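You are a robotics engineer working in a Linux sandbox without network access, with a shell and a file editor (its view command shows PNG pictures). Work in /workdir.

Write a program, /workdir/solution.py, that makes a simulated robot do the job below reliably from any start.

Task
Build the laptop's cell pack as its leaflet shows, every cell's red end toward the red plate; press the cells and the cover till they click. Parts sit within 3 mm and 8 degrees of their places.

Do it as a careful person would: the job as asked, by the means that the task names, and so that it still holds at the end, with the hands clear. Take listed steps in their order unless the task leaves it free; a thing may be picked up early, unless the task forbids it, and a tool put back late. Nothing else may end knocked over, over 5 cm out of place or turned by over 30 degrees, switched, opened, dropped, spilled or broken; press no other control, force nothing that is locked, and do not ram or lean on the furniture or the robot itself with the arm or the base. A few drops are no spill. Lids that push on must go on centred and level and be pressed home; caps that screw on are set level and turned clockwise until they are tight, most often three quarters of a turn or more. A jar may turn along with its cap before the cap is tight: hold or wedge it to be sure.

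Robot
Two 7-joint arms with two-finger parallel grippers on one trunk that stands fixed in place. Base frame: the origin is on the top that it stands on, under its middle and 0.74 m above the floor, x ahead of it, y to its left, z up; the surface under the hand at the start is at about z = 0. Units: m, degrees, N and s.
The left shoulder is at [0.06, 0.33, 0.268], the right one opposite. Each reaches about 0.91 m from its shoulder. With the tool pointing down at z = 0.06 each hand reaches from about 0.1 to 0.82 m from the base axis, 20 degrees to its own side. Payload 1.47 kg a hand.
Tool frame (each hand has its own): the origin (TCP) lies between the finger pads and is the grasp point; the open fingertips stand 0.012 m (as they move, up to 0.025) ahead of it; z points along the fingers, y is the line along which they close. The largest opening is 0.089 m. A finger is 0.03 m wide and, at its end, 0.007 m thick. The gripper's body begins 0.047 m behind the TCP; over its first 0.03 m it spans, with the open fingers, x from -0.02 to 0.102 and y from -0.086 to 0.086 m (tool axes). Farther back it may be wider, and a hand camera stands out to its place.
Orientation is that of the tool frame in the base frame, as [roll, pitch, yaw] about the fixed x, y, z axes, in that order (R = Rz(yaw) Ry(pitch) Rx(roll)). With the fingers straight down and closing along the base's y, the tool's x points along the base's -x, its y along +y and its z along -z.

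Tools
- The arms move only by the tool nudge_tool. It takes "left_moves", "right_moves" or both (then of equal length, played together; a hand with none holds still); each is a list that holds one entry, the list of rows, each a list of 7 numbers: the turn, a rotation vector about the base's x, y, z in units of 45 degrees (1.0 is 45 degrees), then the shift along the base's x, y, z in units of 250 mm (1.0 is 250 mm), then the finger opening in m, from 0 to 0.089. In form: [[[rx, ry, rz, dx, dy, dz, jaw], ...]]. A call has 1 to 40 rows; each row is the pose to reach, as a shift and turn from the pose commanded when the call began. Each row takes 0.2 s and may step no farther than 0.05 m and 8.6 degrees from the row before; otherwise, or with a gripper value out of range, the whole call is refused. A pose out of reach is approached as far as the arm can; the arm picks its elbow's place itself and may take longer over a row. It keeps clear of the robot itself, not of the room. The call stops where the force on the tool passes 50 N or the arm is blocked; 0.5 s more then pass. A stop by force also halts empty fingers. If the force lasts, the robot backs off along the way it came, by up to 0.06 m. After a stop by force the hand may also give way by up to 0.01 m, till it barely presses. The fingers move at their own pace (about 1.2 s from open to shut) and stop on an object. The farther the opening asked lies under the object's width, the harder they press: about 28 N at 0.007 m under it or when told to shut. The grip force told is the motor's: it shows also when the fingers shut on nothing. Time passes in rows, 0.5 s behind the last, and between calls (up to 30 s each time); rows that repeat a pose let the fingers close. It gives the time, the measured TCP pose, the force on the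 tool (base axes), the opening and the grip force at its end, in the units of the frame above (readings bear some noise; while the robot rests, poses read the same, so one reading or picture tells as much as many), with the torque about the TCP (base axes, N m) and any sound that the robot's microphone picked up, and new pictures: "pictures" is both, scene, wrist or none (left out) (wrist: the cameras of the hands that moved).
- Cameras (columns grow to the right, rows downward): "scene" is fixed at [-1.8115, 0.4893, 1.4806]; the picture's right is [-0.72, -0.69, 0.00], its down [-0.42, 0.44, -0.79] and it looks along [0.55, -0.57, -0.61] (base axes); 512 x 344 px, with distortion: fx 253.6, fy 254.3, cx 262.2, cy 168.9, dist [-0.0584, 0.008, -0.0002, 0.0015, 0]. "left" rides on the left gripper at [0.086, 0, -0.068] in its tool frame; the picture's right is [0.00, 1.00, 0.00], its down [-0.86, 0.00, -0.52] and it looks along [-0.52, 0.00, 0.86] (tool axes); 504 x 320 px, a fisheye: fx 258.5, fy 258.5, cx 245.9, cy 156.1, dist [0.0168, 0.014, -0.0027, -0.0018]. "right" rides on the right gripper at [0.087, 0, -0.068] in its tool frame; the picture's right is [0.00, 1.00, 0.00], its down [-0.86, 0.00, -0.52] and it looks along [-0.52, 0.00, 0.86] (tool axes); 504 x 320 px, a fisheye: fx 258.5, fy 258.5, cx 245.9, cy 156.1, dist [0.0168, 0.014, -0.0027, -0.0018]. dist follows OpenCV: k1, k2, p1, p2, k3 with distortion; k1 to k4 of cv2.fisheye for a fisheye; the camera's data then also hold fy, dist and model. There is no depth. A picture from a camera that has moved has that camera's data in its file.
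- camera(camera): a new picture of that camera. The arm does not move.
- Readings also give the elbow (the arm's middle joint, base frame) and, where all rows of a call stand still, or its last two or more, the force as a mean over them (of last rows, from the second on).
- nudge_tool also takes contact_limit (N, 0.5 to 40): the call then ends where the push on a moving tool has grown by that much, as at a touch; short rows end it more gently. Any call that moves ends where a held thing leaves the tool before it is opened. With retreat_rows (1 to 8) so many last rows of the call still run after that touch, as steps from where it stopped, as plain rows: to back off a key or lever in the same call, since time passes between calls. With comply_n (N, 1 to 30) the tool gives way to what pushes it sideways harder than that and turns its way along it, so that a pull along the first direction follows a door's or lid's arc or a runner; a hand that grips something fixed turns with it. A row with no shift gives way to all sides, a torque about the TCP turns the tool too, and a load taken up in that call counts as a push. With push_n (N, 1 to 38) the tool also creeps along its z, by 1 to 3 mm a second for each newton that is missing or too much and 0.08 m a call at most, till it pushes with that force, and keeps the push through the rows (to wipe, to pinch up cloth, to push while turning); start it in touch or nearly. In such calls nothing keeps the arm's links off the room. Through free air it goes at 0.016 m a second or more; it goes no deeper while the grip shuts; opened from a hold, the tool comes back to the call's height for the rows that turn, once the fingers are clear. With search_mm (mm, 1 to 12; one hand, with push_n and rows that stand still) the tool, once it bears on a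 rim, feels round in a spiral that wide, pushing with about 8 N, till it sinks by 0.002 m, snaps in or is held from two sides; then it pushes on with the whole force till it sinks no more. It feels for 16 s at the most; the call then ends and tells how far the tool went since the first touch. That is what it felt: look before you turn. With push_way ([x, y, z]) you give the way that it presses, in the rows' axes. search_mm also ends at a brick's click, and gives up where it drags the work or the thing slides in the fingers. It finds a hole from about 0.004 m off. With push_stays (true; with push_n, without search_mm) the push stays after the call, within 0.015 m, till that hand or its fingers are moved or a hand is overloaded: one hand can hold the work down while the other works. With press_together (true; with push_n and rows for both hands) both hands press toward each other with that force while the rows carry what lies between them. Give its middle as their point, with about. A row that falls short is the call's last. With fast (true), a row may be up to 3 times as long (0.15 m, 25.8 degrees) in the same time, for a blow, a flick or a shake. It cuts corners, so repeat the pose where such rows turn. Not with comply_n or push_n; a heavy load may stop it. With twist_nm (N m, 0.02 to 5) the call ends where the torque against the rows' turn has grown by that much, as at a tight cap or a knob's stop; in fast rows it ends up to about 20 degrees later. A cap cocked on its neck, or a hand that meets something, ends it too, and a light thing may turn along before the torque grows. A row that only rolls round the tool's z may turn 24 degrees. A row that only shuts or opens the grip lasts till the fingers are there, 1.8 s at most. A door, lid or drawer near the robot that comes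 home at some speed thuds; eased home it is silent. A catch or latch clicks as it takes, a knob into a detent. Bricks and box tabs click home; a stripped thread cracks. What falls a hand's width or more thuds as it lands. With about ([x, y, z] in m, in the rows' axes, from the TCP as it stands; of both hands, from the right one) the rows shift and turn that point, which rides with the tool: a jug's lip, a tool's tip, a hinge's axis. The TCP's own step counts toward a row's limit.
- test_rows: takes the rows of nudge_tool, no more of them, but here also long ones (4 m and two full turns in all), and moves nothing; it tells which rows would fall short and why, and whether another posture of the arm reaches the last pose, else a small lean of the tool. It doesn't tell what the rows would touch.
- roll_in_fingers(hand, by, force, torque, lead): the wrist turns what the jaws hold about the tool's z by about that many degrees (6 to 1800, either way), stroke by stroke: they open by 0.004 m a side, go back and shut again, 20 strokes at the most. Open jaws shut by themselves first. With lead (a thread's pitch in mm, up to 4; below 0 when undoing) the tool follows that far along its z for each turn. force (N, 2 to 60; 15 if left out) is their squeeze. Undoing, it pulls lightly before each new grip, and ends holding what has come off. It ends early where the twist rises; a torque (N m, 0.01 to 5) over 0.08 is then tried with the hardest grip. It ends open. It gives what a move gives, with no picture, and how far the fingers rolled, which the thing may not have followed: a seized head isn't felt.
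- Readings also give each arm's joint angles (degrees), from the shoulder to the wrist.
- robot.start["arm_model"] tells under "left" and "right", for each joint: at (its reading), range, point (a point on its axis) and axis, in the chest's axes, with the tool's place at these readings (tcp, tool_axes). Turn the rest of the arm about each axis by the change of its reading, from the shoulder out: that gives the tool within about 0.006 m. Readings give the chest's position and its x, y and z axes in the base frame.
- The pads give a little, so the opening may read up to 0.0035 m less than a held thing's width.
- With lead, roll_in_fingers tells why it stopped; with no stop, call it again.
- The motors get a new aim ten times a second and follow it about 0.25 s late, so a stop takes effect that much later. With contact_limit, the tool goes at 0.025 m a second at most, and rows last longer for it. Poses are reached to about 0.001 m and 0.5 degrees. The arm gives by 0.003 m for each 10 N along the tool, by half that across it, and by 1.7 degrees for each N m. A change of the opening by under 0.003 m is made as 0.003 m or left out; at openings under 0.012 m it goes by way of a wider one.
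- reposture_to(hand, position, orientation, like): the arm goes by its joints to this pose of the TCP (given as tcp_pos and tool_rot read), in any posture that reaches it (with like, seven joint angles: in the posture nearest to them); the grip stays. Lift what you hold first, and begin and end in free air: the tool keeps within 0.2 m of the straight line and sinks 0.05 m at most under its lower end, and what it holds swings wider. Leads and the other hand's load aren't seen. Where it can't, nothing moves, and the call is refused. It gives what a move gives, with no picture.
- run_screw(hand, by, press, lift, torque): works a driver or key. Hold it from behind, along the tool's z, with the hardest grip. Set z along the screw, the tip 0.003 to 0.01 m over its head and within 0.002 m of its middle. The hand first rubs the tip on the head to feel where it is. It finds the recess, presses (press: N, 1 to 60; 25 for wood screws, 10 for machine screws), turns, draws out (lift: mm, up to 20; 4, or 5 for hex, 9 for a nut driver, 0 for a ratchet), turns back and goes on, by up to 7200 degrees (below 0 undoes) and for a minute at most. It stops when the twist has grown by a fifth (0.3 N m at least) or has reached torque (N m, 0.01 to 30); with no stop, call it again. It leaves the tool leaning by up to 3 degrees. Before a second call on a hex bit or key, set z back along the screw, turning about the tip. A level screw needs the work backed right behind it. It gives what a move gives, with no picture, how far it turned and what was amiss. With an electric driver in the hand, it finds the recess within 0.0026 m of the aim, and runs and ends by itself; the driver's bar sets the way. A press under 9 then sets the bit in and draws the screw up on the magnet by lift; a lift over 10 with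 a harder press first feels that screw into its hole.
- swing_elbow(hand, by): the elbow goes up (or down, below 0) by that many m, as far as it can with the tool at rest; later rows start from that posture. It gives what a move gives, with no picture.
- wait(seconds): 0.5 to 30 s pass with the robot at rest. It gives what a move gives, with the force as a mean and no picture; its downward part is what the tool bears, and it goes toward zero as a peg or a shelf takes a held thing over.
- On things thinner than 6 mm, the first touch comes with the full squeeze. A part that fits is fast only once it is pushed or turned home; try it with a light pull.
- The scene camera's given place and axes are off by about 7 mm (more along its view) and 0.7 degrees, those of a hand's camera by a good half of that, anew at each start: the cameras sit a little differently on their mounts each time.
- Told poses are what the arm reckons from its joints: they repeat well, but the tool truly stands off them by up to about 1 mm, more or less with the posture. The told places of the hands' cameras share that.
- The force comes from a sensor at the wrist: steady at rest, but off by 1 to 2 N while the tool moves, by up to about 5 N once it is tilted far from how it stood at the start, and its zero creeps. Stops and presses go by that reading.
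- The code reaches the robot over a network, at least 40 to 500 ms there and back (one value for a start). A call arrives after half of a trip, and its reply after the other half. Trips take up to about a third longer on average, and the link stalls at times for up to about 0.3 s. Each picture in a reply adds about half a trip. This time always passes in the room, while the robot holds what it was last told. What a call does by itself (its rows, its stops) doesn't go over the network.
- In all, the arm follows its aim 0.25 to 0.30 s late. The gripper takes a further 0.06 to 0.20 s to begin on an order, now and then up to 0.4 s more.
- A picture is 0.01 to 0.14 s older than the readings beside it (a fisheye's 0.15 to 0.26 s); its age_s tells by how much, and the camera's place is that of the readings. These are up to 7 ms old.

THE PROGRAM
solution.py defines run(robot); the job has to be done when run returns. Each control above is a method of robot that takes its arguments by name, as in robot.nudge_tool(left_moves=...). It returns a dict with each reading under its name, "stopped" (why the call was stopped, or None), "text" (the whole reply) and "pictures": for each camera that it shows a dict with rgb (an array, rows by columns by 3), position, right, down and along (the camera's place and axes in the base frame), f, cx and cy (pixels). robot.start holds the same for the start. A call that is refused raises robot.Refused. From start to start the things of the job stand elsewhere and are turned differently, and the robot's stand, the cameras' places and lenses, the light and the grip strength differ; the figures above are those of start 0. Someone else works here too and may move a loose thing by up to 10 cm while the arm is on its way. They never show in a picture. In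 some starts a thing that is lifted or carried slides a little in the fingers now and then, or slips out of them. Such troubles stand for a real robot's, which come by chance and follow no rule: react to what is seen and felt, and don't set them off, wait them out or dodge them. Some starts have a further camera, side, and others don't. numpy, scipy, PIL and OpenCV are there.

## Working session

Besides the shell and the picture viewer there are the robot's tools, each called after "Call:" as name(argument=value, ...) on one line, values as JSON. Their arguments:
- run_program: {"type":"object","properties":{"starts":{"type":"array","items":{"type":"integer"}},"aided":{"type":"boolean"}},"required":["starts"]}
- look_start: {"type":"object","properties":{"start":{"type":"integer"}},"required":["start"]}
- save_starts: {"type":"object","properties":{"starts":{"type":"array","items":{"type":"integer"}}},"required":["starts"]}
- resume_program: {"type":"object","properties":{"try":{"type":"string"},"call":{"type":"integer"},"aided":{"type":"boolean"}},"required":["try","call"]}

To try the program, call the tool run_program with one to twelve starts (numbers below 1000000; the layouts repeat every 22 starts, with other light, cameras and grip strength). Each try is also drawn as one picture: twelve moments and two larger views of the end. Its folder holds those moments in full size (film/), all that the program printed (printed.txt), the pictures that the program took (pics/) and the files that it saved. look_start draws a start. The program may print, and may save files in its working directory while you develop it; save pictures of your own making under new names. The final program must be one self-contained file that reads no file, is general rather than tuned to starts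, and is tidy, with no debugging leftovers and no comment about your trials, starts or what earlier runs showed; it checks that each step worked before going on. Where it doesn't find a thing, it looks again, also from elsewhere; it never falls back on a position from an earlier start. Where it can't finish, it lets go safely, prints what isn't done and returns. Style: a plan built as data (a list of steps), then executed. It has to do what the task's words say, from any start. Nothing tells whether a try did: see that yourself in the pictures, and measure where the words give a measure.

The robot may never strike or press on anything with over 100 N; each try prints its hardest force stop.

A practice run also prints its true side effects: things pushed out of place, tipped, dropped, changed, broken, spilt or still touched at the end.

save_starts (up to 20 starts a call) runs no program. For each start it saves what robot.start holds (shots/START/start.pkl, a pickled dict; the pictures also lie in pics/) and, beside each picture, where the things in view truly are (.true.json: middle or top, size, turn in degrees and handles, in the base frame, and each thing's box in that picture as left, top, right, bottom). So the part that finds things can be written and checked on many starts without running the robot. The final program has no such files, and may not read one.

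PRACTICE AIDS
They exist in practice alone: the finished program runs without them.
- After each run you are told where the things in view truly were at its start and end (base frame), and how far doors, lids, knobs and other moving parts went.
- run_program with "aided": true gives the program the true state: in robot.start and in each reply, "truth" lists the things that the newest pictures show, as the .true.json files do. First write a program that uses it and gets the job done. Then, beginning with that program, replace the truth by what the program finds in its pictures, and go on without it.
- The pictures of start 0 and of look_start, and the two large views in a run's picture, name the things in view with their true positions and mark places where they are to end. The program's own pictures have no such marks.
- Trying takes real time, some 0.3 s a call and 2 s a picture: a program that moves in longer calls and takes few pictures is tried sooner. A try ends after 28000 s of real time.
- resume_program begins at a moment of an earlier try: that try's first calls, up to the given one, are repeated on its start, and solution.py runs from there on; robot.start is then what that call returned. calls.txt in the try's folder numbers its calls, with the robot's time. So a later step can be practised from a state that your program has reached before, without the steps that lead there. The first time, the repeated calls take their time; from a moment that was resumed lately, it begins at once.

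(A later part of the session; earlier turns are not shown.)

```bash
cd /workdir && cat src/h_bench.py src/f_finding.py
```

```text
# ---------------------------------------------------------------- keeping track of the things

# Where the hands look from: side, x, y and yaw. The later ones are for things that the first do not show.
LOOKOUTS = [('left', 0.3, 0.3, 0), ('left', 0.3, 0.3, 180), ('left', 0.3, 0.55, 180), ('left', 0.3, 0.55, 0),
            ('right', 0.3, -0.25, 0), ('right', 0.3, -0.25, 180), ('right', 0.3, 0.02, 180), ('right', 0.3, 0.02, 0)]
FURTHER_LOOKOUTS = [('right', 0.48, 0.0, 180), ('right', 0.48, -0.3, 180), ('left', 0.48, 0.3, 180),
                    ('right', 0.25, -0.5, 180), ('right', 0.3, -0.5, 0), ('left', 0.3, 0.75, 180),
                    ('left', 0.3, 0.75, 0), ('left', 0.48, 0.55, 180), ('left', 0.2, 0.15, 120),
                    ('right', 0.2, -0.15, 240), ('left', 0.2, 0.52, 270), ('right', 0.2, -0.52, 90)]
LOOKOUT_HEIGHT = 0.34
COUNTS = {SHELL: 1, COVER: 1, PLATE_RACK: 1, BOARD_RACK: 1, CELL: 6}
SLOTS = [pose(x * MM, 0, 13.8 * MM, 90) for x in (-60, -20, 20, 60)]
DIRECTED = (SHELL, COVER, CELL)
BARCODE = box(range(-38, 25), (1.5, 3, 4.5), [10])
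RED_END = box((25, 27, 29), (-3, 0, 3), [8.5])
CONNECTOR = box((33, 36, 39, 42), [-2.5], (1, 3, 5))
HALF_TURN = pose(yaw=180)
FLAT, FREE = (10, 10, 0, 0, 0, 10), (10, 10, 5, 0, 10, 10)


def levelled(place, height):
    return pose(*place[:2, 3], height, heading(place))


def turned_like(place, other):
    """The place, or the same turned end for end if that is more like the other."""
    return place if place[:3, 0] @ other[:3, 0] >= 0 else place @ HALF_TURN


def fit_thing(kind, shape, views, guesses, slack, reaches=(8, 4, 2, 2), covers=()):
    """The best fit from several guesses, tried till one is trusted. A cell matches only with its red end right."""
    fits = []
    for guess in guesses:
        fits.append(fit(views, shape, guess, slack, reaches, covers))
        if kind is CELL:
            redness = views[-1].share('red', carried(fits[-1].place, RED_END))
            fits[-1].match *= 0.4 + 0.6 * ramp(np.nan_to_num(redness, nan=0.3), 0.05, 0.4)
        if fits[-1].match >= kind.trusted:
            break
    return max(fits, key=lambda each: each.match)


def slid(place, shifts=(0, 7, -7)):
    return [place @ pose(shift * MM) for shift in shifts]


class Bench:
    """What lies where."""

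    def __init__(self, body):
        self.body, self.parts, self.overview = body, [], []
        self.shell_shape = Shape(*SHELL.shape.solids, *mark_solids())

    def every(self, kind):
        return [part for part in self.parts if part.kind is kind]

    def loose(self, kind):
        return [part for part in self.every(kind) if part.base is not self.shell]

    @property
    def shell(self):
        return next(iter(self.every(SHELL)), None)

    def shape(self, kind):
        return self.shell_shape if kind is SHELL else kind.shape

    def seat(self, part, seat):
        part.base, part.local = self.shell, seat
        self.shell_shape = Shape(*self.shell_shape.solids, *(solid.moved(seat) for solid in part.kind.shape.solids))

    # -- reading pictures

    def measure(self, kind, views, guesses, covers=()):
        """Fits a thing that lies on the table. A cell may also lie higher, on something."""
        shape = self.shape(kind)
        flat = fit_thing(kind, shape, views, [levelled(each, kind.height) for each in guesses], FLAT, covers=covers)
        if kind is COVER:
            flat.place = min(flat.place, flat.place @ HALF_TURN,
                             key=lambda place: views[-1].lightness(carried(place, BARCODE)))
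        if kind is not CELL:
            return flat
        free = fit_thing(kind, shape, views, [flat.place] * int(flat.match > 0.6) + guesses, FREE, covers=covers)
        lies_flat = abs(free.place[2, 3] - kind.height) < 1.8 * MM and abs(free.place[2, 0]) < 0.05
        return flat if lies_flat or flat.match > free.match else free

    def sightings(self, kind, view, covers=()):
        """Fits of all things of a kind that a picture shows, with how sure each is."""
        found = []
        for score, guess in spot([view], kind, 0.25 if kind is CELL else 0.45):
            if kind is CELL and self.shell and self.shell.gaps(guess[:3, 3] * [1, 1, 0.5]) < 0:
                continue
            guesses = (guess, guess @ HALF_TURN) if kind in (SHELL, CELL) else (guess,)
            best = max((self.measure(kind, [view], [each], covers) for each in guesses), key=lambda each: each.match)
            if best.match > 0.5:
                found.append((score * best.match, best))
        return found

    def register(self, kind, views):
        """Adds the things of a kind that are missing, as far as these pictures show them."""
        found = [(sure / (1 + distance(each.place, view.camera) ** 2 * 5), each.place)
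                 for view in views for sure, each in self.sightings(kind, view)]
        for _, place in sorted(found, key=lambda each: -each[0]):
            taken = any(other.gaps(place[:3, 3]) < 5 * MM for other in self.every(kind))
            if not taken and len(self.every(kind)) < COUNTS[kind]:
                self.parts.append(Part(kind, place))

    def track(self, part, views, covers=()):
        """Updates a thing's place from close pictures; tells whether they show it."""
        if part.base:
            return self.track(part.base, views, covers) and self.track_on_base(part, views, covers)
        found = self.measure(part.kind, views, slid(part.place), covers)
        if found.match < part.kind.trusted:
            others = [other for other in self.every(part.kind) if other is not part]
            fits = [each for _, each in self.sightings(part.kind, views[-1], covers)
                    if distance(each.place, part.place) < 0.15
                    and all(other.gaps(each.place[:3, 3]) > 0 for other in others)]
            found = max([found] + fits, key=lambda each: each.match)
        if found.match < 0.5:
            return False
        part.place = found.place if part.kind in DIRECTED else turned_like(found.place, part.place)
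        return True

    def track_on_base(self, part, views, covers):
        found = fit(views, part.kind.shape, part.place, (3, 2, 0.2, 0, 0, 3), (4, 2, 2), covers)
        if found.match < 0.45:
            return False
        part.place = found.place
        return True

    # -- going to look

    def look_from(self, arm, tool):
        visit = arm.visit(tool, 0.0, arm.gap, arm.load)
        if visit:
            try:
                arm.go_above(visit)
                return arm.look()
            except Trouble:
                pass
        return None

    def look_out(self, side, x, y, yaw):
        arm = next(arm for arm in self.body.arms if arm.side == side)
        return self.look_from(arm, pose(x, y, LOOKOUT_HEIGHT, yaw) @ DOWN)

    def look_at(self, place, height, yaws, arms=None):
        """A picture from above a place, with the hand that gets there most easily."""
        tools = [pose(*place[:2, 3], height, heading(place) + yaw) @ pose(shift) @ DOWN
                 for yaw in yaws for shift in (0.0, -0.05)]
        visits = [arm.visit(tool, 0.0, arm.gap, arm.load) for arm in arms or self.body.arms for tool in tools]
        for visit in sorted(filter(None, visits), key=lambda visit: visit.cost)[:3]:
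            view = self.look_from(visit.arm, visit.tool)
            if view:
                return view
        return None

    def search(self, kind, near=None):
        """Looks round for missing things of a kind, first where one was last."""
        lookouts = LOOKOUTS + FURTHER_LOOKOUTS
        if near is not None:
            view = self.look_at(near, 0.24, (0, 90, 180, 270))
            self.register(kind, [view] if view else [])
            lookouts = sorted(lookouts, key=lambda lookout: np.hypot(*(near[:2, 3] - lookout[1:3])))
        for lookout in lookouts:
            if len(self.every(kind)) == COUNTS[kind]:
                return
            view = self.look_out(*lookout)
            self.register(kind, [view] if view else [])

    def recover(self, part):
        """Finds a thing again that is not where it was."""
        lost = part.base or part
        lost.failures.clear()
        self.parts.remove(lost)
        if lost.kind not in COUNTS:
            return
        known = list(self.parts)
        self.search(lost.kind, lost.place)
        found = [each for each in self.parts if each not in known]
        if found:
            lost.place = found[0].place if lost.kind in DIRECTED else turned_like(found[0].place, lost.place)
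            self.parts.remove(found[0])
        if found or lost.kind is not CELL:
            self.parts.append(lost)

    def calibrate(self, arm):
        """Finds how the hand's camera sits on its mount, on a thing that it can easily look at from all round."""
        def effort(part):
            visits = [arm.visit(pose(*part.place[:2, 3], 0.1, heading(part.place) + yaw) @ DOWN)
                      for yaw in (0, 90, 180, 270)]
            return sum(min(visit.cost, 6) if visit else 6 for visit in visits) - 4 * (part.kind is SHELL)

        targets = sorted((part for part in self.parts if part.kind is not CELL), key=effort)
        return any(self.calibrate_on(arm, part) for part in targets[:1] + targets)

    def calibrate_on(self, arm, part):
        shape, views, places = self.shape(part.kind), [], []
        for height, yaw in ((0.2, 90), (0.1, 90), (0.1, 180), (0.1, 270), (0.1, 0)):
            view = self.look_at(part.place, height, (yaw, yaw + 35, yaw - 35)[:3 if views else 1], [arm])
            if view and not views:
                self.track(part, [view])
            found = view and fit([view], shape, part.place, (10, 10, 4, 1, 1, 5), (16, 8, 4, 2, 2))
            if found and found.match > 0.5:
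                views.append(view)
                places.append(found.place)
                part.place = levelled(found.place, part.kind.height)
        if len(views) < 4:
            return False
        mount, place, match = adjust_mount(views, shape, places, part.place)
        if match < 0.5:
            return False
        arm.mount[:], part.place = mount, place
        return True

    def survey(self):
        room, start = self.body.room, self.body.reply['pictures']
        self.overview = [arm.view(start[arm.side]) for arm in self.body.arms if arm.side in start]
        for lookout in LOOKOUTS:
            room.find_walls(self.overview)
            self.overview += filter(None, [self.look_out(*lookout)])
        room.find_stands(self.overview)
        for view in self.overview:
            view.covers += [(STAND.shape, place) for place in room.stands]
        for kind in (SHELL, COVER, PLATE_RACK, BOARD_RACK):
            self.register(kind, self.overview)
        self.search(SHELL)
        if not self.shell:
            raise Trouble('the shell was not found')
        for arm in self.body.arms:
            self.calibrate(arm)
        self.register(CELL, self.overview)

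    def find(self, kind):
        """The loose things of a kind; if none is known, they are looked for."""
        if not self.loose(kind):
            if kind in COUNTS:
                self.search(kind)
            elif kind is BOARD:
                self.find_board(self.find(BOARD_RACK)[0])
            else:
                self.find_plates(self.find(PLATE_RACK)[0])
        if not self.loose(kind):
            raise Trouble(f'no {kind.name} was found')
        return self.loose(kind)

    def close_view(self, part, yaws, height=0.12):
        view = self.look_at(part.place, height, yaws)
        if not view:
            raise Trouble(f'no hand can look at the {part.kind.name}')
        if not self.track(part, [view]):
            self.recover(part)
            raise Trouble(f'the {part.kind.name} is not where it was')
        return view

    def find_plates(self, rack):
        """Tells the plates in the rack by the colour of their upper edges."""
        view = self.close_view(rack, (90, 270))
        self.parts = [part for part in self.parts if part.base is not rack]
        edge, slots = box(range(-20, 21, 5), [0], (6.5, 8)), {}
        for slot in SLOTS:
            shares = {paint: np.nan_to_num(view.share(colour, carried(rack.place @ slot, edge)))
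                      for paint, colour in (('red', 'red'), ('black', 'dark'), ('white', 'white'))}
            shares['black'] -= shares['red']
            paint = max(shares, key=shares.get)
            if shares[paint] > 0.35:
                slots[paint] = slot[0, 3]
                self.parts.append(Part(PLATES[paint], slot, rack))
        if slots.get('red', 0) > slots.get('black', 0):
            for part in (part for part in self.parts if part.base is rack):
                part.local = part.local @ HALF_TURN

    def find_board(self, rack):
        """The board's white connector marks its leading end, on the face with the chips."""
        plain = None
        for yaws in ((90, 270), (90,), (270,)):
            view = self.close_view(rack, yaws, 0.08)
            slot = pose(z=14 * MM)
            if carried(inverse(rack.place), view.camera[:3, 3])[1] > 0:
                slot = slot @ HALF_TURN
            board = Part(BOARD, slot, rack)
            if self.track_on_base(board, [view], ()):
                ends = [view.lightness(carried(board.place, CONNECTOR * [way, 1, 1])) for way in (1, -1)]
                if ends[0] > 1.45 * ends[1]:
                    return self.parts.append(board)
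                plain = Part(BOARD, board.local @ HALF_TURN, rack)
        self.parts += filter(None, [plain])

    def free_places(self, kind):
        """Places on the bare table with room for a thing and the fingers."""
        points, maps, _ = overhead(self.overview, 0.0)
        bare = np.uint8(maps['table'] > 0.7)
        for part in self.parts:
            bare[part.gaps(points + [0, 0, part.place[2, 3] + MM]) < 0] = 0
        room = cv2.distanceTransform(bare, cv2.DIST_L2, 5) * PITCH
        return points[::7, ::7][room[::7, ::7] > kind.size[0] * MM / 2 + 0.015]


# ---------------------------------------------------------------- finding things

PITCH = 3 * MM
TABLE_GRID = np.stack(np.meshgrid(np.arange(-0.06, 0.9, PITCH), np.arange(-0.9, 1.1, PITCH), 0.0, indexing='ij'),
                      -1)[:, :, 0]


def overhead(views, level, steepest=1.3):
    """A grid of points at a level above the table, and maps of the colours seen there (a half where unseen)."""
    eyes = np.array([view.camera[:3, 3] for view in views])
    low, high = (eyes[:, :2] - steepest * eyes[:, 2:]).min(0), (eyes[:, :2] + steepest * eyes[:, 2:]).max(0)
    rows, columns = (slice(*np.searchsorted(line, [low[k], high[k]]))
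                     for k, line in enumerate((TABLE_GRID[:, 0, 0], TABLE_GRID[0, :, 1])))
    points = TABLE_GRID[rows, columns] + [0, 0, level]
    total, maps = np.full(points.shape[:2], 1e-6, np.float32), {}
    for view, eye in zip(views, eyes):
        slant = np.linalg.norm(points[..., :2] - eye[:2], axis=-1) / eye[2]
        weight = np.float32((slant < steepest) * view.shows(points, 2) / (1 + slant ** 2) ** 3)
        pixels = view.pixels(points)
        total += weight
        for colour, image in view.classes.items():
            maps[colour] = maps.get(colour, 0.5e-6) + weight * sample(image, pixels)
    return points, {colour: cv2.GaussianBlur(each / total, (0, 0), 0.7) for colour, each in maps.items()}, total > 1e-5


def spot(views, kind, least=0.3, steepest=1.3):
    """The places where the colours match a kind's pattern, with their scores; the best first."""
    points, maps, seen = overhead(views, kind.level * MM, steepest)
    pad = int(max(kind.size) * MM / 2 / PITCH) + 10
    maps = {colour: cv2.copyMakeBorder(each, *[pad] * 4, cv2.BORDER_CONSTANT, value=0.5) for colour, each in maps.items()}
    best, yaws = np.zeros(seen.shape, np.float32), np.zeros(seen.shape)
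    for yaw in kind.yaws:
        score = np.ones_like(best)
        for colour, wanted, xs, ys in kind.pattern:
            shifts = np.rint(carried(pose(yaw=yaw), box(xs, ys, [0]))[:, :2] / PITCH).astype(int) + pad
            share = sum(maps[colour][i:i + seen.shape[0], j:j + seen.shape[1]] for i, j in shifts) / len(shifts)
            score *= share if wanted else 1 - 0.8 * share
        yaws[score > best] = yaw
        best = np.maximum(best, score)
    best *= seen
    found = []
    while best.max(initial=0) > least and len(found) < 12:
        peak = np.unravel_index(best.argmax(), best.shape)
        place = pose(*points[peak][:2], kind.height, yaws[peak])
        found.append((float(best[peak]), place))
        best[(abs(carried(inverse(place), points)[..., :2]) < np.array(kind.size[:2]) * MM * [0.6, 0.8]).all(-1)] = 0
    return found
```

```bash
cd /workdir && cat src/d_vision.py src/e_shapes.py
```

```text
# ---------------------------------------------------------------- pictures

TABLE_COLOUR = np.array([48.0, 90.0, 90.0], np.float32)
CAMERA_MOUNT = pose(0.0865, 0, -0.0685, pitch=-31.13) @ pose(yaw=90)

# For each paint: the mix of red, green and blue in which it stands out, and the least step that counts as an edge.
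PAINTS = {'green': ((0, 1, -1), 10), 'red': ((1, -1.2, 0), 18), 'pink': ((1, -1, 0), 18),
          'white': ((0.1, 0.5, 0.4), 22), 'black': ((-0.33, -0.33, -0.33), 14), 'case': ((0.75, -0.5, -0.5), 7)}


def ramp(values, low, high):
    return np.clip((values - low) / (high - low), 0, 1)


def sample(image, pixels):
    pixels = pixels.astype(np.float32)
    return cv2.remap(image, pixels[..., 0], pixels[..., 1], cv2.INTER_LINEAR, borderMode=cv2.BORDER_REPLICATE)


class View:
    """A picture of a hand's camera, its colours balanced by the table's."""

    def __init__(self, picture, tool, mount, covers=(), load=()):
        self.tool, self.mount = tool, mount
        self.covers, self.load = list(covers), list(load)
        self.focal = np.array([picture['f'], picture['fy']])
        self.centre = np.array([picture['cx'], picture['cy']])
        self.lens = np.r_[1.0, picture['dist']]
        rgb = picture['rgb'].astype(np.float32)
        red, green, blue = cv2.split(cv2.GaussianBlur(rgb, (0, 0), 1.5))
        table = (green > 1.3 * red) & (blue > 1.25 * red) & (blue > 0.8 * green) & (green > 25)
        self.rgb = rgb * (TABLE_COLOUR / np.median(rgb[table], 0) if table.sum() > 500 else 1.0)
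        self.size = np.array(rgb.shape[1::-1])

    @property
    def camera(self):
        return self.tool @ self.mount

    def pixels(self, points, camera=None):
        seen = carried(inverse(self.camera if camera is None else camera), points)
        off_axis = np.maximum(np.hypot(seen[..., 0], seen[..., 1]), 1e-9)
        angle = np.minimum(np.arctan2(off_axis, seen[..., 2]), 1.45)
        scale = angle * np.polyval(self.lens[::-1], angle ** 2) / off_axis
        return self.centre + self.focal * seen[..., :2] * scale[..., None]

    def shows(self, points, border=6):
        """Which points lie in the picture with nothing of the robot in front of them."""
        pixels = self.pixels(points)
        shown = ((pixels > border) & (pixels < self.size - border)).all(-1)
        shown &= np.linalg.norm(pixels - self.centre, axis=-1) < 0.55 * self.size[0]
        for shape, place in self.covers + self.load:
            shown[shown] = ~shape.hides(place, self.camera[:3, 3], points[shown])
        return shown

    def share(self, colour, points):
        """How much of a colour the picture has at these points; not a number where too few are seen."""
        shown = self.shows(points)
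        if shown.mean() < 0.4:
            return np.nan
        return sample(self.classes[colour], self.pixels(points[shown])[None]).mean()

    def lightness(self, points):
        return sample(self.paint('white'), self.pixels(points)[None]).mean()

    def paint(self, name):
        return self.rgb @ np.float32(PAINTS[name][0])

    @cached_property
    def classes(self):
        """How much each pixel looks like each of the job's colours, from 0 to 1."""
        red, green, blue = cv2.split(np.log(cv2.GaussianBlur(self.rgb, (0, 0), 0.7) + 3))
        warm, cold, light = red - green, blue - green, green - np.log(TABLE_COLOUR[1])
        grey = ramp(abs(warm), 0.32, 0.18) * ramp(abs(cold + 0.04), 0.3, 0.2)
        return {'table': ramp(warm, -0.25, -0.42) * ramp(cold, -0.28, -0.16),
                'green': ramp(warm, -0.15, -0.4) * ramp(cold, -0.16, -0.3),
                'red': ramp(warm - cold, 0.35, 0.6) * ramp(warm, 0.15, 0.4),
                'pink': ramp(warm, 0.15, 0.28) * ramp(warm - cold, 0.6, 0.45) * ramp(cold, -0.08, 0.0),
                'white': grey * ramp(light, 0.15, 0.45),
                'dark': ramp(warm, -0.42, -0.25) * ramp(light, 0.0, -0.35)}


# ---------------------------------------------------------------- shapes, and fitting them to pictures

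class Solid:
    """A convex body. With a paint, its outline is looked for; without one, it only hides what lies behind it."""

    def __init__(self, corners, paint=None, spacing=2.5 * MM):
        hull = ConvexHull(corners)
        self.corners, self.paint, self.spacing, self.faces = corners, paint, spacing, hull.equations
        self.planes = np.unique(hull.equations.round(9), axis=0)
        points, directions, faces = [], [], []
        for face, k in product(range(len(hull.simplices)) if paint else (), range(3)):
            other = hull.neighbors[face, k]
            if face < other and not np.allclose(self.faces[face], self.faces[other], atol=1e-7):
                start, end = corners[np.delete(hull.simplices[face], k)]
                length = np.linalg.norm(end - start)
                count = int(np.ceil(length / spacing)) if length > 0.3 * MM else 0
                for share in (np.arange(count) + 0.5) / max(count, 1):
                    points.append(start + share * (end - start))
                    directions.append((end - start) / length)
                    faces.append((face, other))
        self.points, self.directions, self.sides = np.array(points), np.array(directions), np.array(faces)

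    def outline(self, eye):
        """Points on the outline as seen from the eye, the outline's direction there and the way out of it."""
        facing = (self.faces[:, :3] @ eye + self.faces[:, 3] > 0)[self.sides]
        on = facing[:, 0] != facing[:, 1]
        outward = unit(np.cross(self.directions[on], self.points[on] - eye))
        outward *= np.sign(((self.points[on] - self.corners.mean(0)) * outward).sum(1, keepdims=True))
        return self.points[on], self.directions[on], outward

    def gaps(self, points):
        return (points @ self.planes[:, :3].T + self.planes[:, 3]).max(-1)

    def moved(self, place):
        return Solid(carried(place, self.corners), self.paint, self.spacing)

    def hides(self, eye, points, grown=0.0):
        at_eye = self.planes[:, :3] @ eye + self.planes[:, 3] - grown
        at_points = points @ self.planes[:, :3].T + self.planes[:, 3] - grown
        with np.errstate(divide='ignore', invalid='ignore'):
            crossing = at_eye / (at_eye - at_points)
        enters = np.where((at_eye > 0) & (at_points <= 0), crossing, 0.0).max(-1)
        leaves = np.where((at_eye <= 0) & (at_points > 0), crossing, 1.0).min(-1)
        return (enters < leaves) & ~((at_eye > 0) & (at_points > 0)).any(-1)


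class Shape:
    """Solids that move as one. The shell's case is open at the top, and does not hide what lies in it."""

    def __init__(self, *solids, margin=1.2 * MM):
        self.solids, self.margin = solids, margin

    def hides(self, place, eye, points):
        eye, points = carried(inverse(place), eye), carried(inverse(place), points)
        return np.any([solid.hides(eye, points, self.margin) for solid in self.solids], 0)

    def outline(self, eye):
        found = []
        for solid in (solid for solid in self.solids if solid.paint):
            points, directions, outward = solid.outline(eye)
            toward, beside = unit(eye - points), points + 0.6 * MM * outward
            clear = np.ones(len(points), bool)
            for other in self.solids:
                if other is not solid and (other.paint != 'case' or solid.paint == 'case'):
                    clear &= ~other.hides(eye, points + 0.3 * MM * toward, -0.05 * MM)
                    if other.paint is None:
                        clear &= ~other.hides(eye, beside + 0.3 * MM * toward, 0.1 * MM)
                    elif other.paint == solid.paint:
                        clear &= ~other.hides(eye, 2 * beside - eye, 0.1 * MM)
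            found.append((points[clear], directions[clear], outward[clear], np.full(clear.sum(), solid.paint)))
        return [np.concatenate(column) for column in zip(*found)]


@dataclass
class Edges:
    """Outline points of a shape, and the edges that a picture has across them."""
    view: View
    points: np.ndarray
    normals: np.ndarray
    found: np.ndarray
    clear: np.ndarray

    def misses(self, place, camera=None):
        return ((self.view.pixels(carried(place, self.points), camera) - self.found) * self.normals).sum(1)


def find_edges(view, shape, place, reach, covers=()):
    """Looks for edges of the right paint within so many pixels of the shape's outline."""
    eye = view.camera[:3, 3]
    points, directions, outward, paints = shape.outline(carried(inverse(place), eye))
    shown = view.shows(carried(place, points))
    for cover, cover_place in covers:
        shown &= ~cover.hides(cover_place, eye, carried(place, points))
    points, directions, outward, paints = points[shown], directions[shown], outward[shown], paints[shown]
    pixels = view.pixels(carried(place, points))
    if not len(points):
        return Edges(view, points, pixels, pixels, shown[shown])
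    along = unit(view.pixels(carried(place, points + MM * directions)) - pixels)
    normals = along[:, ::-1] * [1, -1]
    normals *= np.sign(((view.pixels(carried(place, points + MM * outward)) - pixels) * normals).sum(1))[:, None]
    offsets = np.arange(-reach - 1.5, reach + 1.6, 0.5)
    across = pixels[:, None] + offsets[:, None] * normals[:, None]
    steps = np.zeros((len(points), len(offsets) - 4))
    for paint in set(paints):
        mine = paints == paint
        image = view.paint(paint)
        profile = sum(sample(image, across[mine] + k * along[mine, None]) for k in (-1.2, 0, 1.2)) / 3
        steps[mine] = (profile[:, :-4] + profile[:, 1:-3] - profile[:, 3:-1] - profile[:, 4:]) / PAINTS[paint][1]
    offsets = offsets[2:-2]
    peaks = (steps[:, 1:-1] >= steps[:, :-2]) & (steps[:, 1:-1] > steps[:, 2:])
    best = (peaks * np.maximum(steps[:, 1:-1], 0) / (1 + (offsets[1:-1] / reach) ** 2)).argmax(1) + 1
    rows = np.arange(len(points))
    before, peak, after = (steps[rows, best + k] for k in (-1, 0, 1))
    offset = offsets[best] + 0.25 * np.clip((after - before) / np.maximum(2 * peak - before - after, 1e-6), -1, 1)
    return Edges(view, points, normals, pixels + offset[:, None] * normals, peaks[rows, best - 1] & (peak > 1))


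def solve(misses, start, slack, scale):
    """Robust least squares. The unknowns are expected within their slack of zero; scale is an ordinary miss."""
    values, free = np.array(start, float), np.flatnonzero(slack)
    firmness = 1 / np.asarray(slack, float)[free] ** 2
    missed = misses(values)
    slopes = np.stack([(misses(values + 0.01 * np.eye(len(values))[k]) - missed) / 0.01 for k in free], 1)
    step = np.zeros(len(free))
    for _ in range(6):
        weights = 1 / (1 + ((missed + slopes @ step) / scale) ** 2) ** 2 / max(1.0, scale) ** 2
        normal = slopes.T @ (slopes * weights[:, None]) + np.diag(firmness)
        step = -np.linalg.solve(normal, slopes.T @ (weights * missed) + firmness * values[free])
    values[free] += step
    spread = np.zeros(len(values))
    spread[free] = np.sqrt(np.diag(np.linalg.inv(normal)))
    return values, spread


@dataclass
class Fit:
    place: np.ndarray
    match: float
    count: int
    spread: np.ndarray


def fit(views, shape, guess, slack, reaches=(8, 4, 2, 2), covers=()):
    """Moves a shape from the guess till its outline lies on the pictures' edges. The slack is in mm and degrees."""
    values, slack = np.zeros(7), np.r_[slack, 0.3]
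    for reach in reaches:
        edges = [find_edges(view, shape, guess @ small_move(values[:6]), reach, covers) for view in views]

        def misses(trial):
            place = guess @ small_move(trial[:6])
            return np.concatenate([each.misses(place)[each.clear] for each in edges]) + trial[6]

        values, spread = solve(misses, values, slack, 0.5 * reach)
    count = sum(len(each.points) for each in edges)
    return Fit(guess @ small_move(values[:6]), (abs(misses(values)) < 1.0).sum() / max(count, 25), count, spread[:6])


def adjust_mount(views, shape, places, anchor):
    """The camera's true mount, from pictures of one thing whose place in each is known roughly; and the worst match."""
    mount, values = views[0].mount, np.zeros(13)
    slack = [4, 4, 4, 0.8, 0.8, 0.8, 20, 20, 0, 0, 0, 10, 0.3]
    for scale in (8, 2, 1, 1, 1):
        edges = [find_edges(view, shape, place, 2) for view, place in zip(views, places)]

        def misses(trial):
            moved, place = mount @ small_move(trial[:6]), anchor @ small_move(trial[6:12])
            return [each.misses(place, each.view.tool @ moved)[each.clear] + trial[12] for each in edges]

        values, _ = solve(lambda trial: np.concatenate(misses(trial)), values, slack, scale)
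        if scale == 1:
            to_seen = mount @ inverse(mount @ small_move(values[:6]))
            places = [view.tool @ to_seen @ inverse(view.tool) @ anchor @ small_move(values[6:12]) for view in views]
    matches = [(abs(missed) < 1).sum() / max(len(each.points), 25) for missed, each in zip(misses(values), edges)]
    return mount @ small_move(values[:6]), anchor @ small_move(values[6:12]), min(matches)


def disc(x, radius):
    """A ring of corners about the x axis; in mm."""
    angles = np.arange(24) * np.pi / 12
    return np.stack([np.full(24, x), radius * np.cos(angles), radius * np.sin(angles)], 1) * MM


def slab(half_length, half_width, zs, corner):
    """The corners of a flat box with cut-off upright edges; in mm."""
    return np.vstack([box((-half_length, half_length), (corner - half_width, half_width - corner), zs),
                      box((corner - half_length, half_length - corner), (-half_width, half_width), zs)])


def hand_shape(gap):
    """What the fingers and the gripper's body hide, in the tool's frame."""
    tip, half = fingertip(gap) / MM, gap / MM / 2
    solids = [Solid(box((-36, 36), (-50, 50), (-60, -49)))]
    for way in (1, -1):
        solids += [Solid(box((-15, 15), (way * half, way * (half + 7)), (tip - 14, tip))),
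                   Solid(box((-15, 15), (way * half, way * (half + 12)), (tip - 45, tip - 13))),
                   Solid(np.vstack([box((-15, 15), (way * (half + 1), way * (half + 15)), (tip - 46, tip - 38)),
                                    box((-15, 15), (way * (half + 1), way * (half + 48)), (tip - 76, tip - 68))]))]
    return Shape(*solids)


# ---------------------------------------------------------------- the things on the table

@dataclass(eq=False)
class Kind:
    """A kind of thing, its length along x. The pattern lists (colour, is it there, xs, ys) as seen from above at
    the level; size and pattern are in mm. A fit that matches as well as trusted is not questioned."""
    name: str
    size: tuple
    shape: Shape
    height: float = 0.0
    pattern: tuple = ()
    level: float = 0.0
    yaws: range = range(0)
    trusted: float = 0.62

    @cached_property
    def hull(self):
        return Solid(np.vstack([solid.corners for solid in self.shape.solids]))

    def balls(self, place):
        radius = np.hypot(*sorted(self.size)[:2]) / 2 * MM if self is not COVER else 0.016
        reach = np.maximum(np.array(self.size[:2]) / 2 * MM - 0.7 * radius, 0)
        spots = [np.linspace(-each, each, 1 + int(np.ceil(each / radius))) for each in reach]
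        return tuple((*middle, radius) for middle in carried(place, np.array(list(product(*spots, [0.0])))))


@dataclass(eq=False)
class Part:
    """A thing on the table, or in a rack or the shell: its pose is then kept in that base's frame."""
    kind: Kind
    local: np.ndarray
    base: 'Part' = None
    failures: list = field(default_factory=list)

    @property
    def place(self):
        return self.base.place @ self.local if self.base else self.local

    @place.setter
    def place(self, place):
        self.local = inverse(self.base.place) @ place if self.base else place

    def gaps(self, points):
        return self.kind.hull.gaps(carried(inverse(self.place), points))


def rim(colour, length, width, beyond):
    """Pattern rows that ask for another colour beyond each side of a rectangle."""
    along, across = np.linspace(-0.4, 0.4, 4) * length, (-width / 4, width / 4)
    return tuple(row for way in (1, -1) for row in ((colour, False, along, (way * (width / 2 + beyond),)),
                                                    (colour, False, (way * (length / 2 + beyond),), across)))


def shell_solids():
    solids = [Solid(slab(108.3, 28.95, (0, 4.7), 1), 'case', 4 * MM),
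              Solid(box((-106.7, 106.7), (-26.8, 26.8), (4.6, 11.5)), 'case', 4 * MM)]
    solids += [Solid(box((-101.5, 101.5), (y - 1.2, y + 1.2), (2, 11))) for y in (20.2, -2, -24.2)]
    solids += [Solid(box((-106, 106), (y - 0.6, y + 0.6), (2, 11.4))) for y in (-26, 26)]
    solids += [Solid(box((x - 0.7, x + 0.7), (-26.7, 26.7), (2, 11.4))) for x in (-106, 106)]
    return solids


def mark_solids():
    """The red squares with a white plus on the shell's floor."""
    solids = []
    for x, y in product((-51, 18, 87), (-11.9, 10.3)):
        middle = np.array([x, y, 2.2]) * MM
        solids += [Solid(middle + box((-5.4, 5.4), (-5.7, 5.7), (-0.03, -0.02)), 'red'),
                   Solid(middle + box((-4, 4), (-0.96, 0.96), (-0.01, 0)), 'white', 1.5 * MM),
                   Solid(middle + box((-0.96, 0.96), (-4, 4), (-0.01, 0)), 'white', 1.5 * MM)]
    return solids


SHELL = Kind('shell', (218, 58, 12), Shape(*shell_solids()), level=8, yaws=range(0, 180, 4),
             pattern=(('dark', True, range(-100, 101, 25), (-24, 24)), ('table', False, (-102, 102), (-20, 0, 20)),
                      ('white', False, (-48, -16, 0, 16, 48), (-13, 13)), *rim('dark', 218, 58, 9)))
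COVER = Kind('cover', (218, 58, 20), Shape(Solid(box((-109, 109), (-29, 29), (-10, 9.9))),
                                           Solid(box((-52.6, 52.6), (-19.2, 19.2), (10, 10.05)), 'white', 1.5 * MM)),
             10 * MM, level=18, yaws=range(0, 180, 4), trusted=0.9,
             pattern=(('dark', True, (-100, -80, -62), (-22, 0, 22)), ('dark', True, (62, 80, 100), (-22, 0, 22)),
                      ('white', True, (-48, -25, 0, 25, 48), (-14, 14)), *rim('white', 218, 58, 8)))
CELL = Kind('cell', (65, 18.4, 18.4),
            Shape(Solid(np.vstack([disc(-32.5, 8.8), disc(-32.1, 9.2), disc(21.9, 9.2)]), 'green'),
                  Solid(np.vstack([disc(21.9, 9.2), disc(32.1, 9.2), disc(32.5, 8.8)]), 'red')),
            9.2 * MM, level=10, yaws=range(0, 360, 10), trusted=0.8,
            pattern=(('green', True, (-26, -16, -6), (-4, 4)), ('green', True, (4, 14), (-4, 4)),
                     ('red', True, (27,), (-3, 3)), ('green', False, (-20, 0, 15), (-16, 16)),
                     ('green', False, (-44, 30), (0,)), ('white', False, (-20, 0, 20), (-16, 16))))
PLATES = {paint: Kind(f'{paint} plate', (47, 2.8, 17.6),
                      Shape(Solid(box((-23.45, 23.45), (-1.35, 1.35), (-8.8, 8.8)), paint, 1.5 * MM)), 8.8 * MM)
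          for paint in ('red', 'black', 'white')}
BOARD = Kind('guard board', (96, 2, 18), Shape(Solid(box((-48, 48), (-0.9, 0.9), (-9, 9)), 'green', 2 * MM)), 9 * MM)
PLATE_RACK = Kind('plate rack', (150, 60, 4), Shape(Solid(slab(75, 30, (0, 4), 3.5), 'pink', 4 * MM)),
                  level=4, yaws=range(0, 180, 5),
                  pattern=(('pink', True, (-70, -40, 0, 40, 70), (-25, 25)), ('table', False, (-70, 0, 70), (-25, 25)),
                           *rim('pink', 150, 60, 6)))
BOARD_RACK = Kind('board rack', (120, 44, 4), Shape(Solid(slab(60, 22.2, (0, 4), 3.5), 'pink', 4 * MM)),
                  level=4, yaws=range(0, 180, 5),
                  pattern=(('pink', True, (-55, -28, 0, 28, 55), (-17, 17)), ('table', False, (-55, 0, 55), (-17, 17)),
                           *rim('pink', 120, 44, 6)))
STAND = Kind('stand', (420, 193, 265),
             Shape(Solid(np.vstack([box((-212, 212), (0, 195), (-50, 0)), box((-212, 212), (135, 140), (265,))]))),
             yaws=range(-130, -49, 2),
             pattern=(('white', True, range(-200, 201, 40), (8,)), ('table', True, range(-200, 201, 40), (-6,)),
                      ('table', True, (-225, 225), (0,)), ('white', True, (-198, 198), (10,))))
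```

```bash
cd /workdir && cat dev/hook.py dev/main.py tools/ed.py tools/rep.sh tools/lg.sh tools/vis.py; ls tools runs | head -120
```

```text
# ================================================================ development hook
import pickle, time, traceback, builtins
np.set_printoptions(precision=2, suppress=True, linewidth=200)
_log = open('log.txt', 'w'); SHOTS = []; TAG = ['']; T0 = time.process_time(); TRUTH = {}
def note(*a): builtins.print(*a, file=_log, flush=True)
def ps(m): return '(%.1f %.1f %.1f|%.1f)' % (*m[:3, 3] * 1e3, heading(m))
def things(r):
    t = r.get('truth')
    return (t['things'] if isinstance(t, dict) else t) or []
class Spy:
    def __init__(s, robot): s.r = robot; s.start = robot.start; s.Refused = robot.Refused; s.n = 0; s.last = robot.start
    def __getattr__(s, name):
        def call(**k):
            s.n += 1
            try: r = getattr(s.r, name)(**k)
            except s.Refused as e:
                note(f'#{s.n} {name} REFUSED', e, np.round(k['like']) if 'like' in k else ''); raise
            if name == 'test_rows':
                note(f'#{s.n} test', r['text'][:300]); return r
            s.last = r
            h = k.get('hand') or ('left' if 'left_moves' in k else 'right')
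            x = ''
            if name == 'reposture_to': x = 'J%s off %.0f' % (np.round(r[h + '_joint angles']).astype(int), abs(np.array(k['like']) - r[h + '_joint angles']).max())
            elif name == 'nudge_tool':
                w = np.array(k[h + '_moves'][0]); x = 'd%s r%.1f n%d%s%s' % (w[-1, 3:6] * 250, np.linalg.norm(w[-1, :3]) * 45, len(w), ' lim%g' % k['contact_limit'] if 'contact_limit' in k else '', ' PIC%d' % len(SHOTS) if 'pictures' in k else '')
            note(f"  #{s.n} t{r['time_s']:.0f} {name[:3]} {h[0]} {x} -> {np.array(r[h + '_tcp_pos']) * 1e3} g{r[h + '_finger_gap'] * 1e3:.1f} F{np.array(r[h + '_force'])}", r.get('heard') or '', 'STOP ' + r['stopped'][:150] if r['stopped'] else '')
            if r['stopped'] and 'as much as was asked' not in r['stopped']: note('!! STOP', s.n, r['stopped'][:200])
            return r
        return call
_view = Arm.view
def view_(self, picture):
    v = _view(self, picture); v.n = len(SHOTS); v.truth = things(self.body.reply)
    SHOTS.append(dict(pic={**picture, 'rgb': cv2.imencode('.png', picture['rgb'])[1]}, tool=self.tool, mount=self.mount.copy(), gap=self.gap, hand=self.side, tag=TAG[0], truth=v.truth,
                      held=self.held and self.held.kind.name, hold=self.hold, call=self.body.robot.n, joints=[a.joints for a in self.body.arms]))
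    return v
Arm.view = view_
def guarded(main):
    def run(robot):
        try: main(Spy(robot))
        except Exception:
            note(traceback.format_exc()); print('CRASH', traceback.format_exc()[-600:])
        finally:
            note('cpu %.0f' % (time.process_time() - T0)); pickle.dump(SHOTS, open('shots.pkl', 'wb'))
    return run
NAMES = {'shell': 'shell', 'cover': 'cover', 'cell': 'lithium', 'plate rack': 'plate rack', 'board rack': 'board rack', 'guard board': 'guard', 'red plate': 'red con', 'black plate': 'black con', 'white plate': 'white con'}
def versus(kind, place, view):
    ts = [t for t in getattr(view, 'truth', []) if NAMES.get(kind.name, '?') in t['name'] and 'centre' in t]
    if not ts: return ''
    t = min(ts, key=lambda t: np.linalg.norm(place[:3, 3] - t['centre']))
    d = place[:3, :3].T @ (place[:3, 3] - t['centre']) * 1e3
    a = (heading(place) - t['yaw'] - (90 if 'plate' in kind.name and 'rack' not in kind.name else 0) + 180) % 360 - 180
    return 'ERR[%.1f %.1f %.1f|%.1f] tilt%s' % (*d[:2], 0 if 'rack' in kind.name or kind is SHELL else d[2], a, t['tilt'])
def spy(cls, name, after=None, before=None):
    f = getattr(cls, name)
    def g(self, *a, **k):
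        if before: before(self, *a, **k)
        try: r = f(self, *a, **k)
        except Trouble as e:
            if not hasattr(e, 'seen'): note('!! TROUBLE in', name, ':', e); e.seen = 1
            raise
        if after: after(r, self, *a, **k)
        return r
    setattr(cls, name, g)
LAST = []
_fit = fit
def fit(views, shape, guess, slack, reaches=(8, 4, 2, 2), covers=()):
    r = _fit(views, shape, guess, slack, reaches, covers); LAST.append(r); return r
def fits():
    s = ' '.join('%.2f/%d' % (r.match, r.count) for r in LAST[-6:]); LAST.clear(); return s
def tag(t): TAG[0] = t
spy(Bench, 'track', lambda r, s, p, v, *a: note('   track', p.kind.name, r, ps(p.place), 'p%.1f' % -np.degrees(p.place[2, 0]), versus(p.kind, p.place, v[-1]), fits()))
spy(Bench, 'register', lambda r, s, k, v: note('   register', k.name, [ps(p.place) for p in s.every(k)], fits() and ''))
spy(Bench, 'calibrate_on', lambda r, s, a, p: note('   calibrated', a.side, p.kind.name, r, (inverse(CAMERA_MOUNT) @ a.mount)[:3, 3] * 1e3, np.degrees(difference(CAMERA_MOUNT, a.mount)[1]), ps(p.place), fits()), lambda s, a, p: tag('cal'))
spy(Room, 'find_stands', lambda r, s, v: note('   room', s.walls, [ps(p) for p in s.stands]))
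spy(Job, 'advance', None, lambda s, st: (note('== STEP', st.name, 'cpu %.0f' % (time.process_time() - T0)), tag(st.name)))
spy(Job, 'take', None, lambda s, g, v, *l: note(' take', g.part.kind.name, ps(g.part.place), v.arm.side, 'grasp', ps(g.tool), 'lean %.0f %.0f' % tuple(np.degrees(g.tool[2, :2])), 'open %.0f' % (g.opening * 1e3), 'cost %.1f %.1f' % (g.cost, v.cost), ['%.1f' % x.cost for x in l]))
def rel(a, b): d = inverse(a) @ b; return '[%.1f %.1f %.1f|p%.1f y%.1f]' % (*d[:3, 3] * 1e3, -np.degrees(d[2, 0]), heading(d))
OLD = [0]
spy(Job, 'measure_hold', lambda r, s, a, v: note('   hold', a.held.kind.name, rel(OLD[0], r.place), fits(), 'book', versus(a.held.kind, a.tool @ a.hold, v)), lambda s, a, v: OLD.__setitem__(0, a.tool @ a.hold))
spy(Job, 'check_seated', lambda r, s, a, p, seat: note('   seated', rel(s.bench.shell.place @ seat, r.place), fits(), versus(p.kind, s.bench.shell.place @ seat, type('V', (), dict(truth=SHOTS[-1]['truth'])))))
for n in ('insert', 'press', 'lay_down'): spy(Job, n, None, lambda s, *a, n=n: note(' ' + n))
for n in ('find_plates', 'find_board'): spy(Bench, n, lambda r, s, rack: note('   racked', [(p.kind.name, ps(p.local)) for p in s.parts if p.base is rack]))
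for n in ('recover', 'search'): spy(Bench, n, None, lambda s, *a, n=n: note(' ' + n))
for n in ('travel', 'park', 'move'): spy(Arm, n)
run = guarded(run)
def sub(p,*pairs):
    s=open(p).read()
    for a,b in zip(pairs[::2],pairs[1::2]):
        assert s.count(a)==1,(p,a,s.count(a)); s=s.replace(a,b)
    open(p,'w').write(s)
def between(p,a,b,new):
    s=open(p).read(); i=s.index(a); j=s.index(b,i) if b else len(s); open(p,'w').write(s[:i]+new+s[j:])
#!/bin/bash
# rep.sh batch: troubles and doubtful checks of each run
for d in $(ls -d /workdir/runs/${1}_*); do
  echo "$(basename $d): $(tail -1 $d/printed.txt | cut -c1-80) | $(grep -o '#[0-9]* t[0-9]*' $d/log.txt | tail -1) $(tail -1 $d/log.txt | cut -c1-40) refused $(grep -c REFUSED $d/log.txt) wiggles $(grep -c 'n24 ' $d/log.txt)"
  awk '/== STEP/{s=$3" "$4} /!! /{print "    " NR, s, substr($0,3,130)} /seated/{ if (s !~ /black/ && $0 !~ / (0\.[6-9][0-9]|1\.00)\/[0-9]+ ERR/) print "    " NR, s, substr($0,3,130)} / lay_down/{print "    " NR, s, "lay_down"} /calibrated.*False/{print "    " NR, substr($0,3,50)}' $d/log.txt | sed 's/TROUBLE in //' | head -${2:-12}
done
#!/bin/bash
# lg.sh run 'step regex' [n] [all]: the log from the first such step on
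f=$(ls -d /workdir/runs/*$1 | tail -1)/log.txt
if [ -n "$4" ]; then awk "/== STEP $2/{p=1} p" $f; else awk "/== STEP $2/{p=1} p" $f | grep -v '^  #'; fi | cut -c1-190 | head -${3:-40}
import sys; sys.path.insert(0,'/workdir/dev')
from lib import *
import pickle,glob,time
np.set_printoptions(precision=2,suppress=True,linewidth=170)
def tool_of(p,r):
    m=np.eye(4); m[:3,:3]=Rotation.from_euler('xyz',r,degrees=True).as_matrix(); m[:3,3]=p; return m
def he_mount(x):
    m=CAMERA_MOUNT@small_move([0,0,0,*x[3:6]]); m[:3,3]+=np.array(x[:3])*MM; return m
def ps(m): return '(%.1f %.1f %.1f|%.1f)' % (*m[:3, 3] * 1e3, heading(m))
def shots(r): return pickle.load(open(glob.glob(f'/workdir/runs/*{r}/shots.pkl')[-1] if '_' in r else r,'rb'))
def vw(s,mount=None):
    pic={**s['pic'],'rgb':cv2.imdecode(s['pic']['rgb'],1)}
    v=View(pic,s['tool'],s['mount'] if mount is None else mount,[(hand_shape(s['gap']),s['tool'])]); v.s=s; return v
def tpose(t): return pose(*t['centre'],yaw=t['yaw'])
def img(view,k=1,g=.7):
    return cv2.resize((255*np.clip(view.rgb[...,::-1]/255,0,1)**g).astype(np.uint8),None,fx=k,fy=k,interpolation=cv2.INTER_CUBIC if k>=1 else cv2.INTER_AREA)
def draw(view,items,k=2,crop=None,g=.7,rot=True):
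    im=img(view,k,g); allp=[]
    for shape,place,covers in items:
        e=find_edges(view,shape,place,2,covers); px=view.pixels(carried(place,e.points)); m=e.misses(place); allp.append(px)
        for p,c,d in zip(px,e.clear,m):
            cv2.circle(im,tuple(int(round(v*16)) for v in (p+.5)*k-.5),14,(0,255,255) if c and abs(d)<1 else (255,0,255),-1,cv2.LINE_AA,4)
    if crop:
        p=np.vstack(allp); c=(p.min(0)+p.max(0))/2*k if len(p) else np.zeros(2)
        im=cv2.getRectSubPix(im,crop,(float(round(c[0])),float(round(c[1]))))
    return im[::-1,::-1].copy() if rot else im
def grid(ims,cols,f='/workdir/tmp/m.png'):
    h=max(i.shape[0] for i in ims); w=max(i.shape[1] for i in ims); M=np.zeros((-(-len(ims)//cols)*h,cols*w,3),np.uint8)
    for k,i in enumerate(ims): M[k//cols*h:k//cols*h+i.shape[0],k%cols*w:k%cols*w+i.shape[1]]=i
    cv2.imwrite(f,M)
def label(im,t):
    im=np.ascontiguousarray(im); cv2.putText(im,t,(3,14),0,.45,(0,0,0),3); cv2.putText(im,t,(3,14),0,.45,(255,255,255),1); return im
runs:
003_start1
004_start0
005_start2
006_start11
006_start17
006_start19
007_start19
008_start18
009_start17
010_start17
011_start17
012_start17
013_start17
014_start0
014_start4
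015_start10
015_start12
015_start14
015_start16
015_start19
015_start2
015_start20
015_start6
015_start7
015_start9
016_start17
017_start17
018_start17
019_start0
019_start17
019_start2
020_start17
020_start2
021_start0
021_start10
021_start2
021_start3
021_start4
021_start5
021_start7
021_start8
022_start17
023_start3
024_start3
025_start3
026_start0
026_start10
026_start13
026_start2
026_start4
026_start5
026_start6
026_start7
027_start2
028_start2
029_start2

tools:
b0.py
b1.py
build.sh
c0.py
c1.py
c2.py
c3.py
c4.py
col0.py
dump.py
ed.py
f0.py
feas.py
g0.py
g1.py
h0.py
h1.py
k0.py
k1.py
k2.py
k3.py
lay.py
lg.sh
ls.py
mont.py
p0.py
r0.py
r1.py
r2.py
r3.py
rep.sh
see.py
sh.py
t0.py
t1.py
t2.py
t3.py
v0.py
v1.py
v2.py
v3.py
v4.py
vis.py
```

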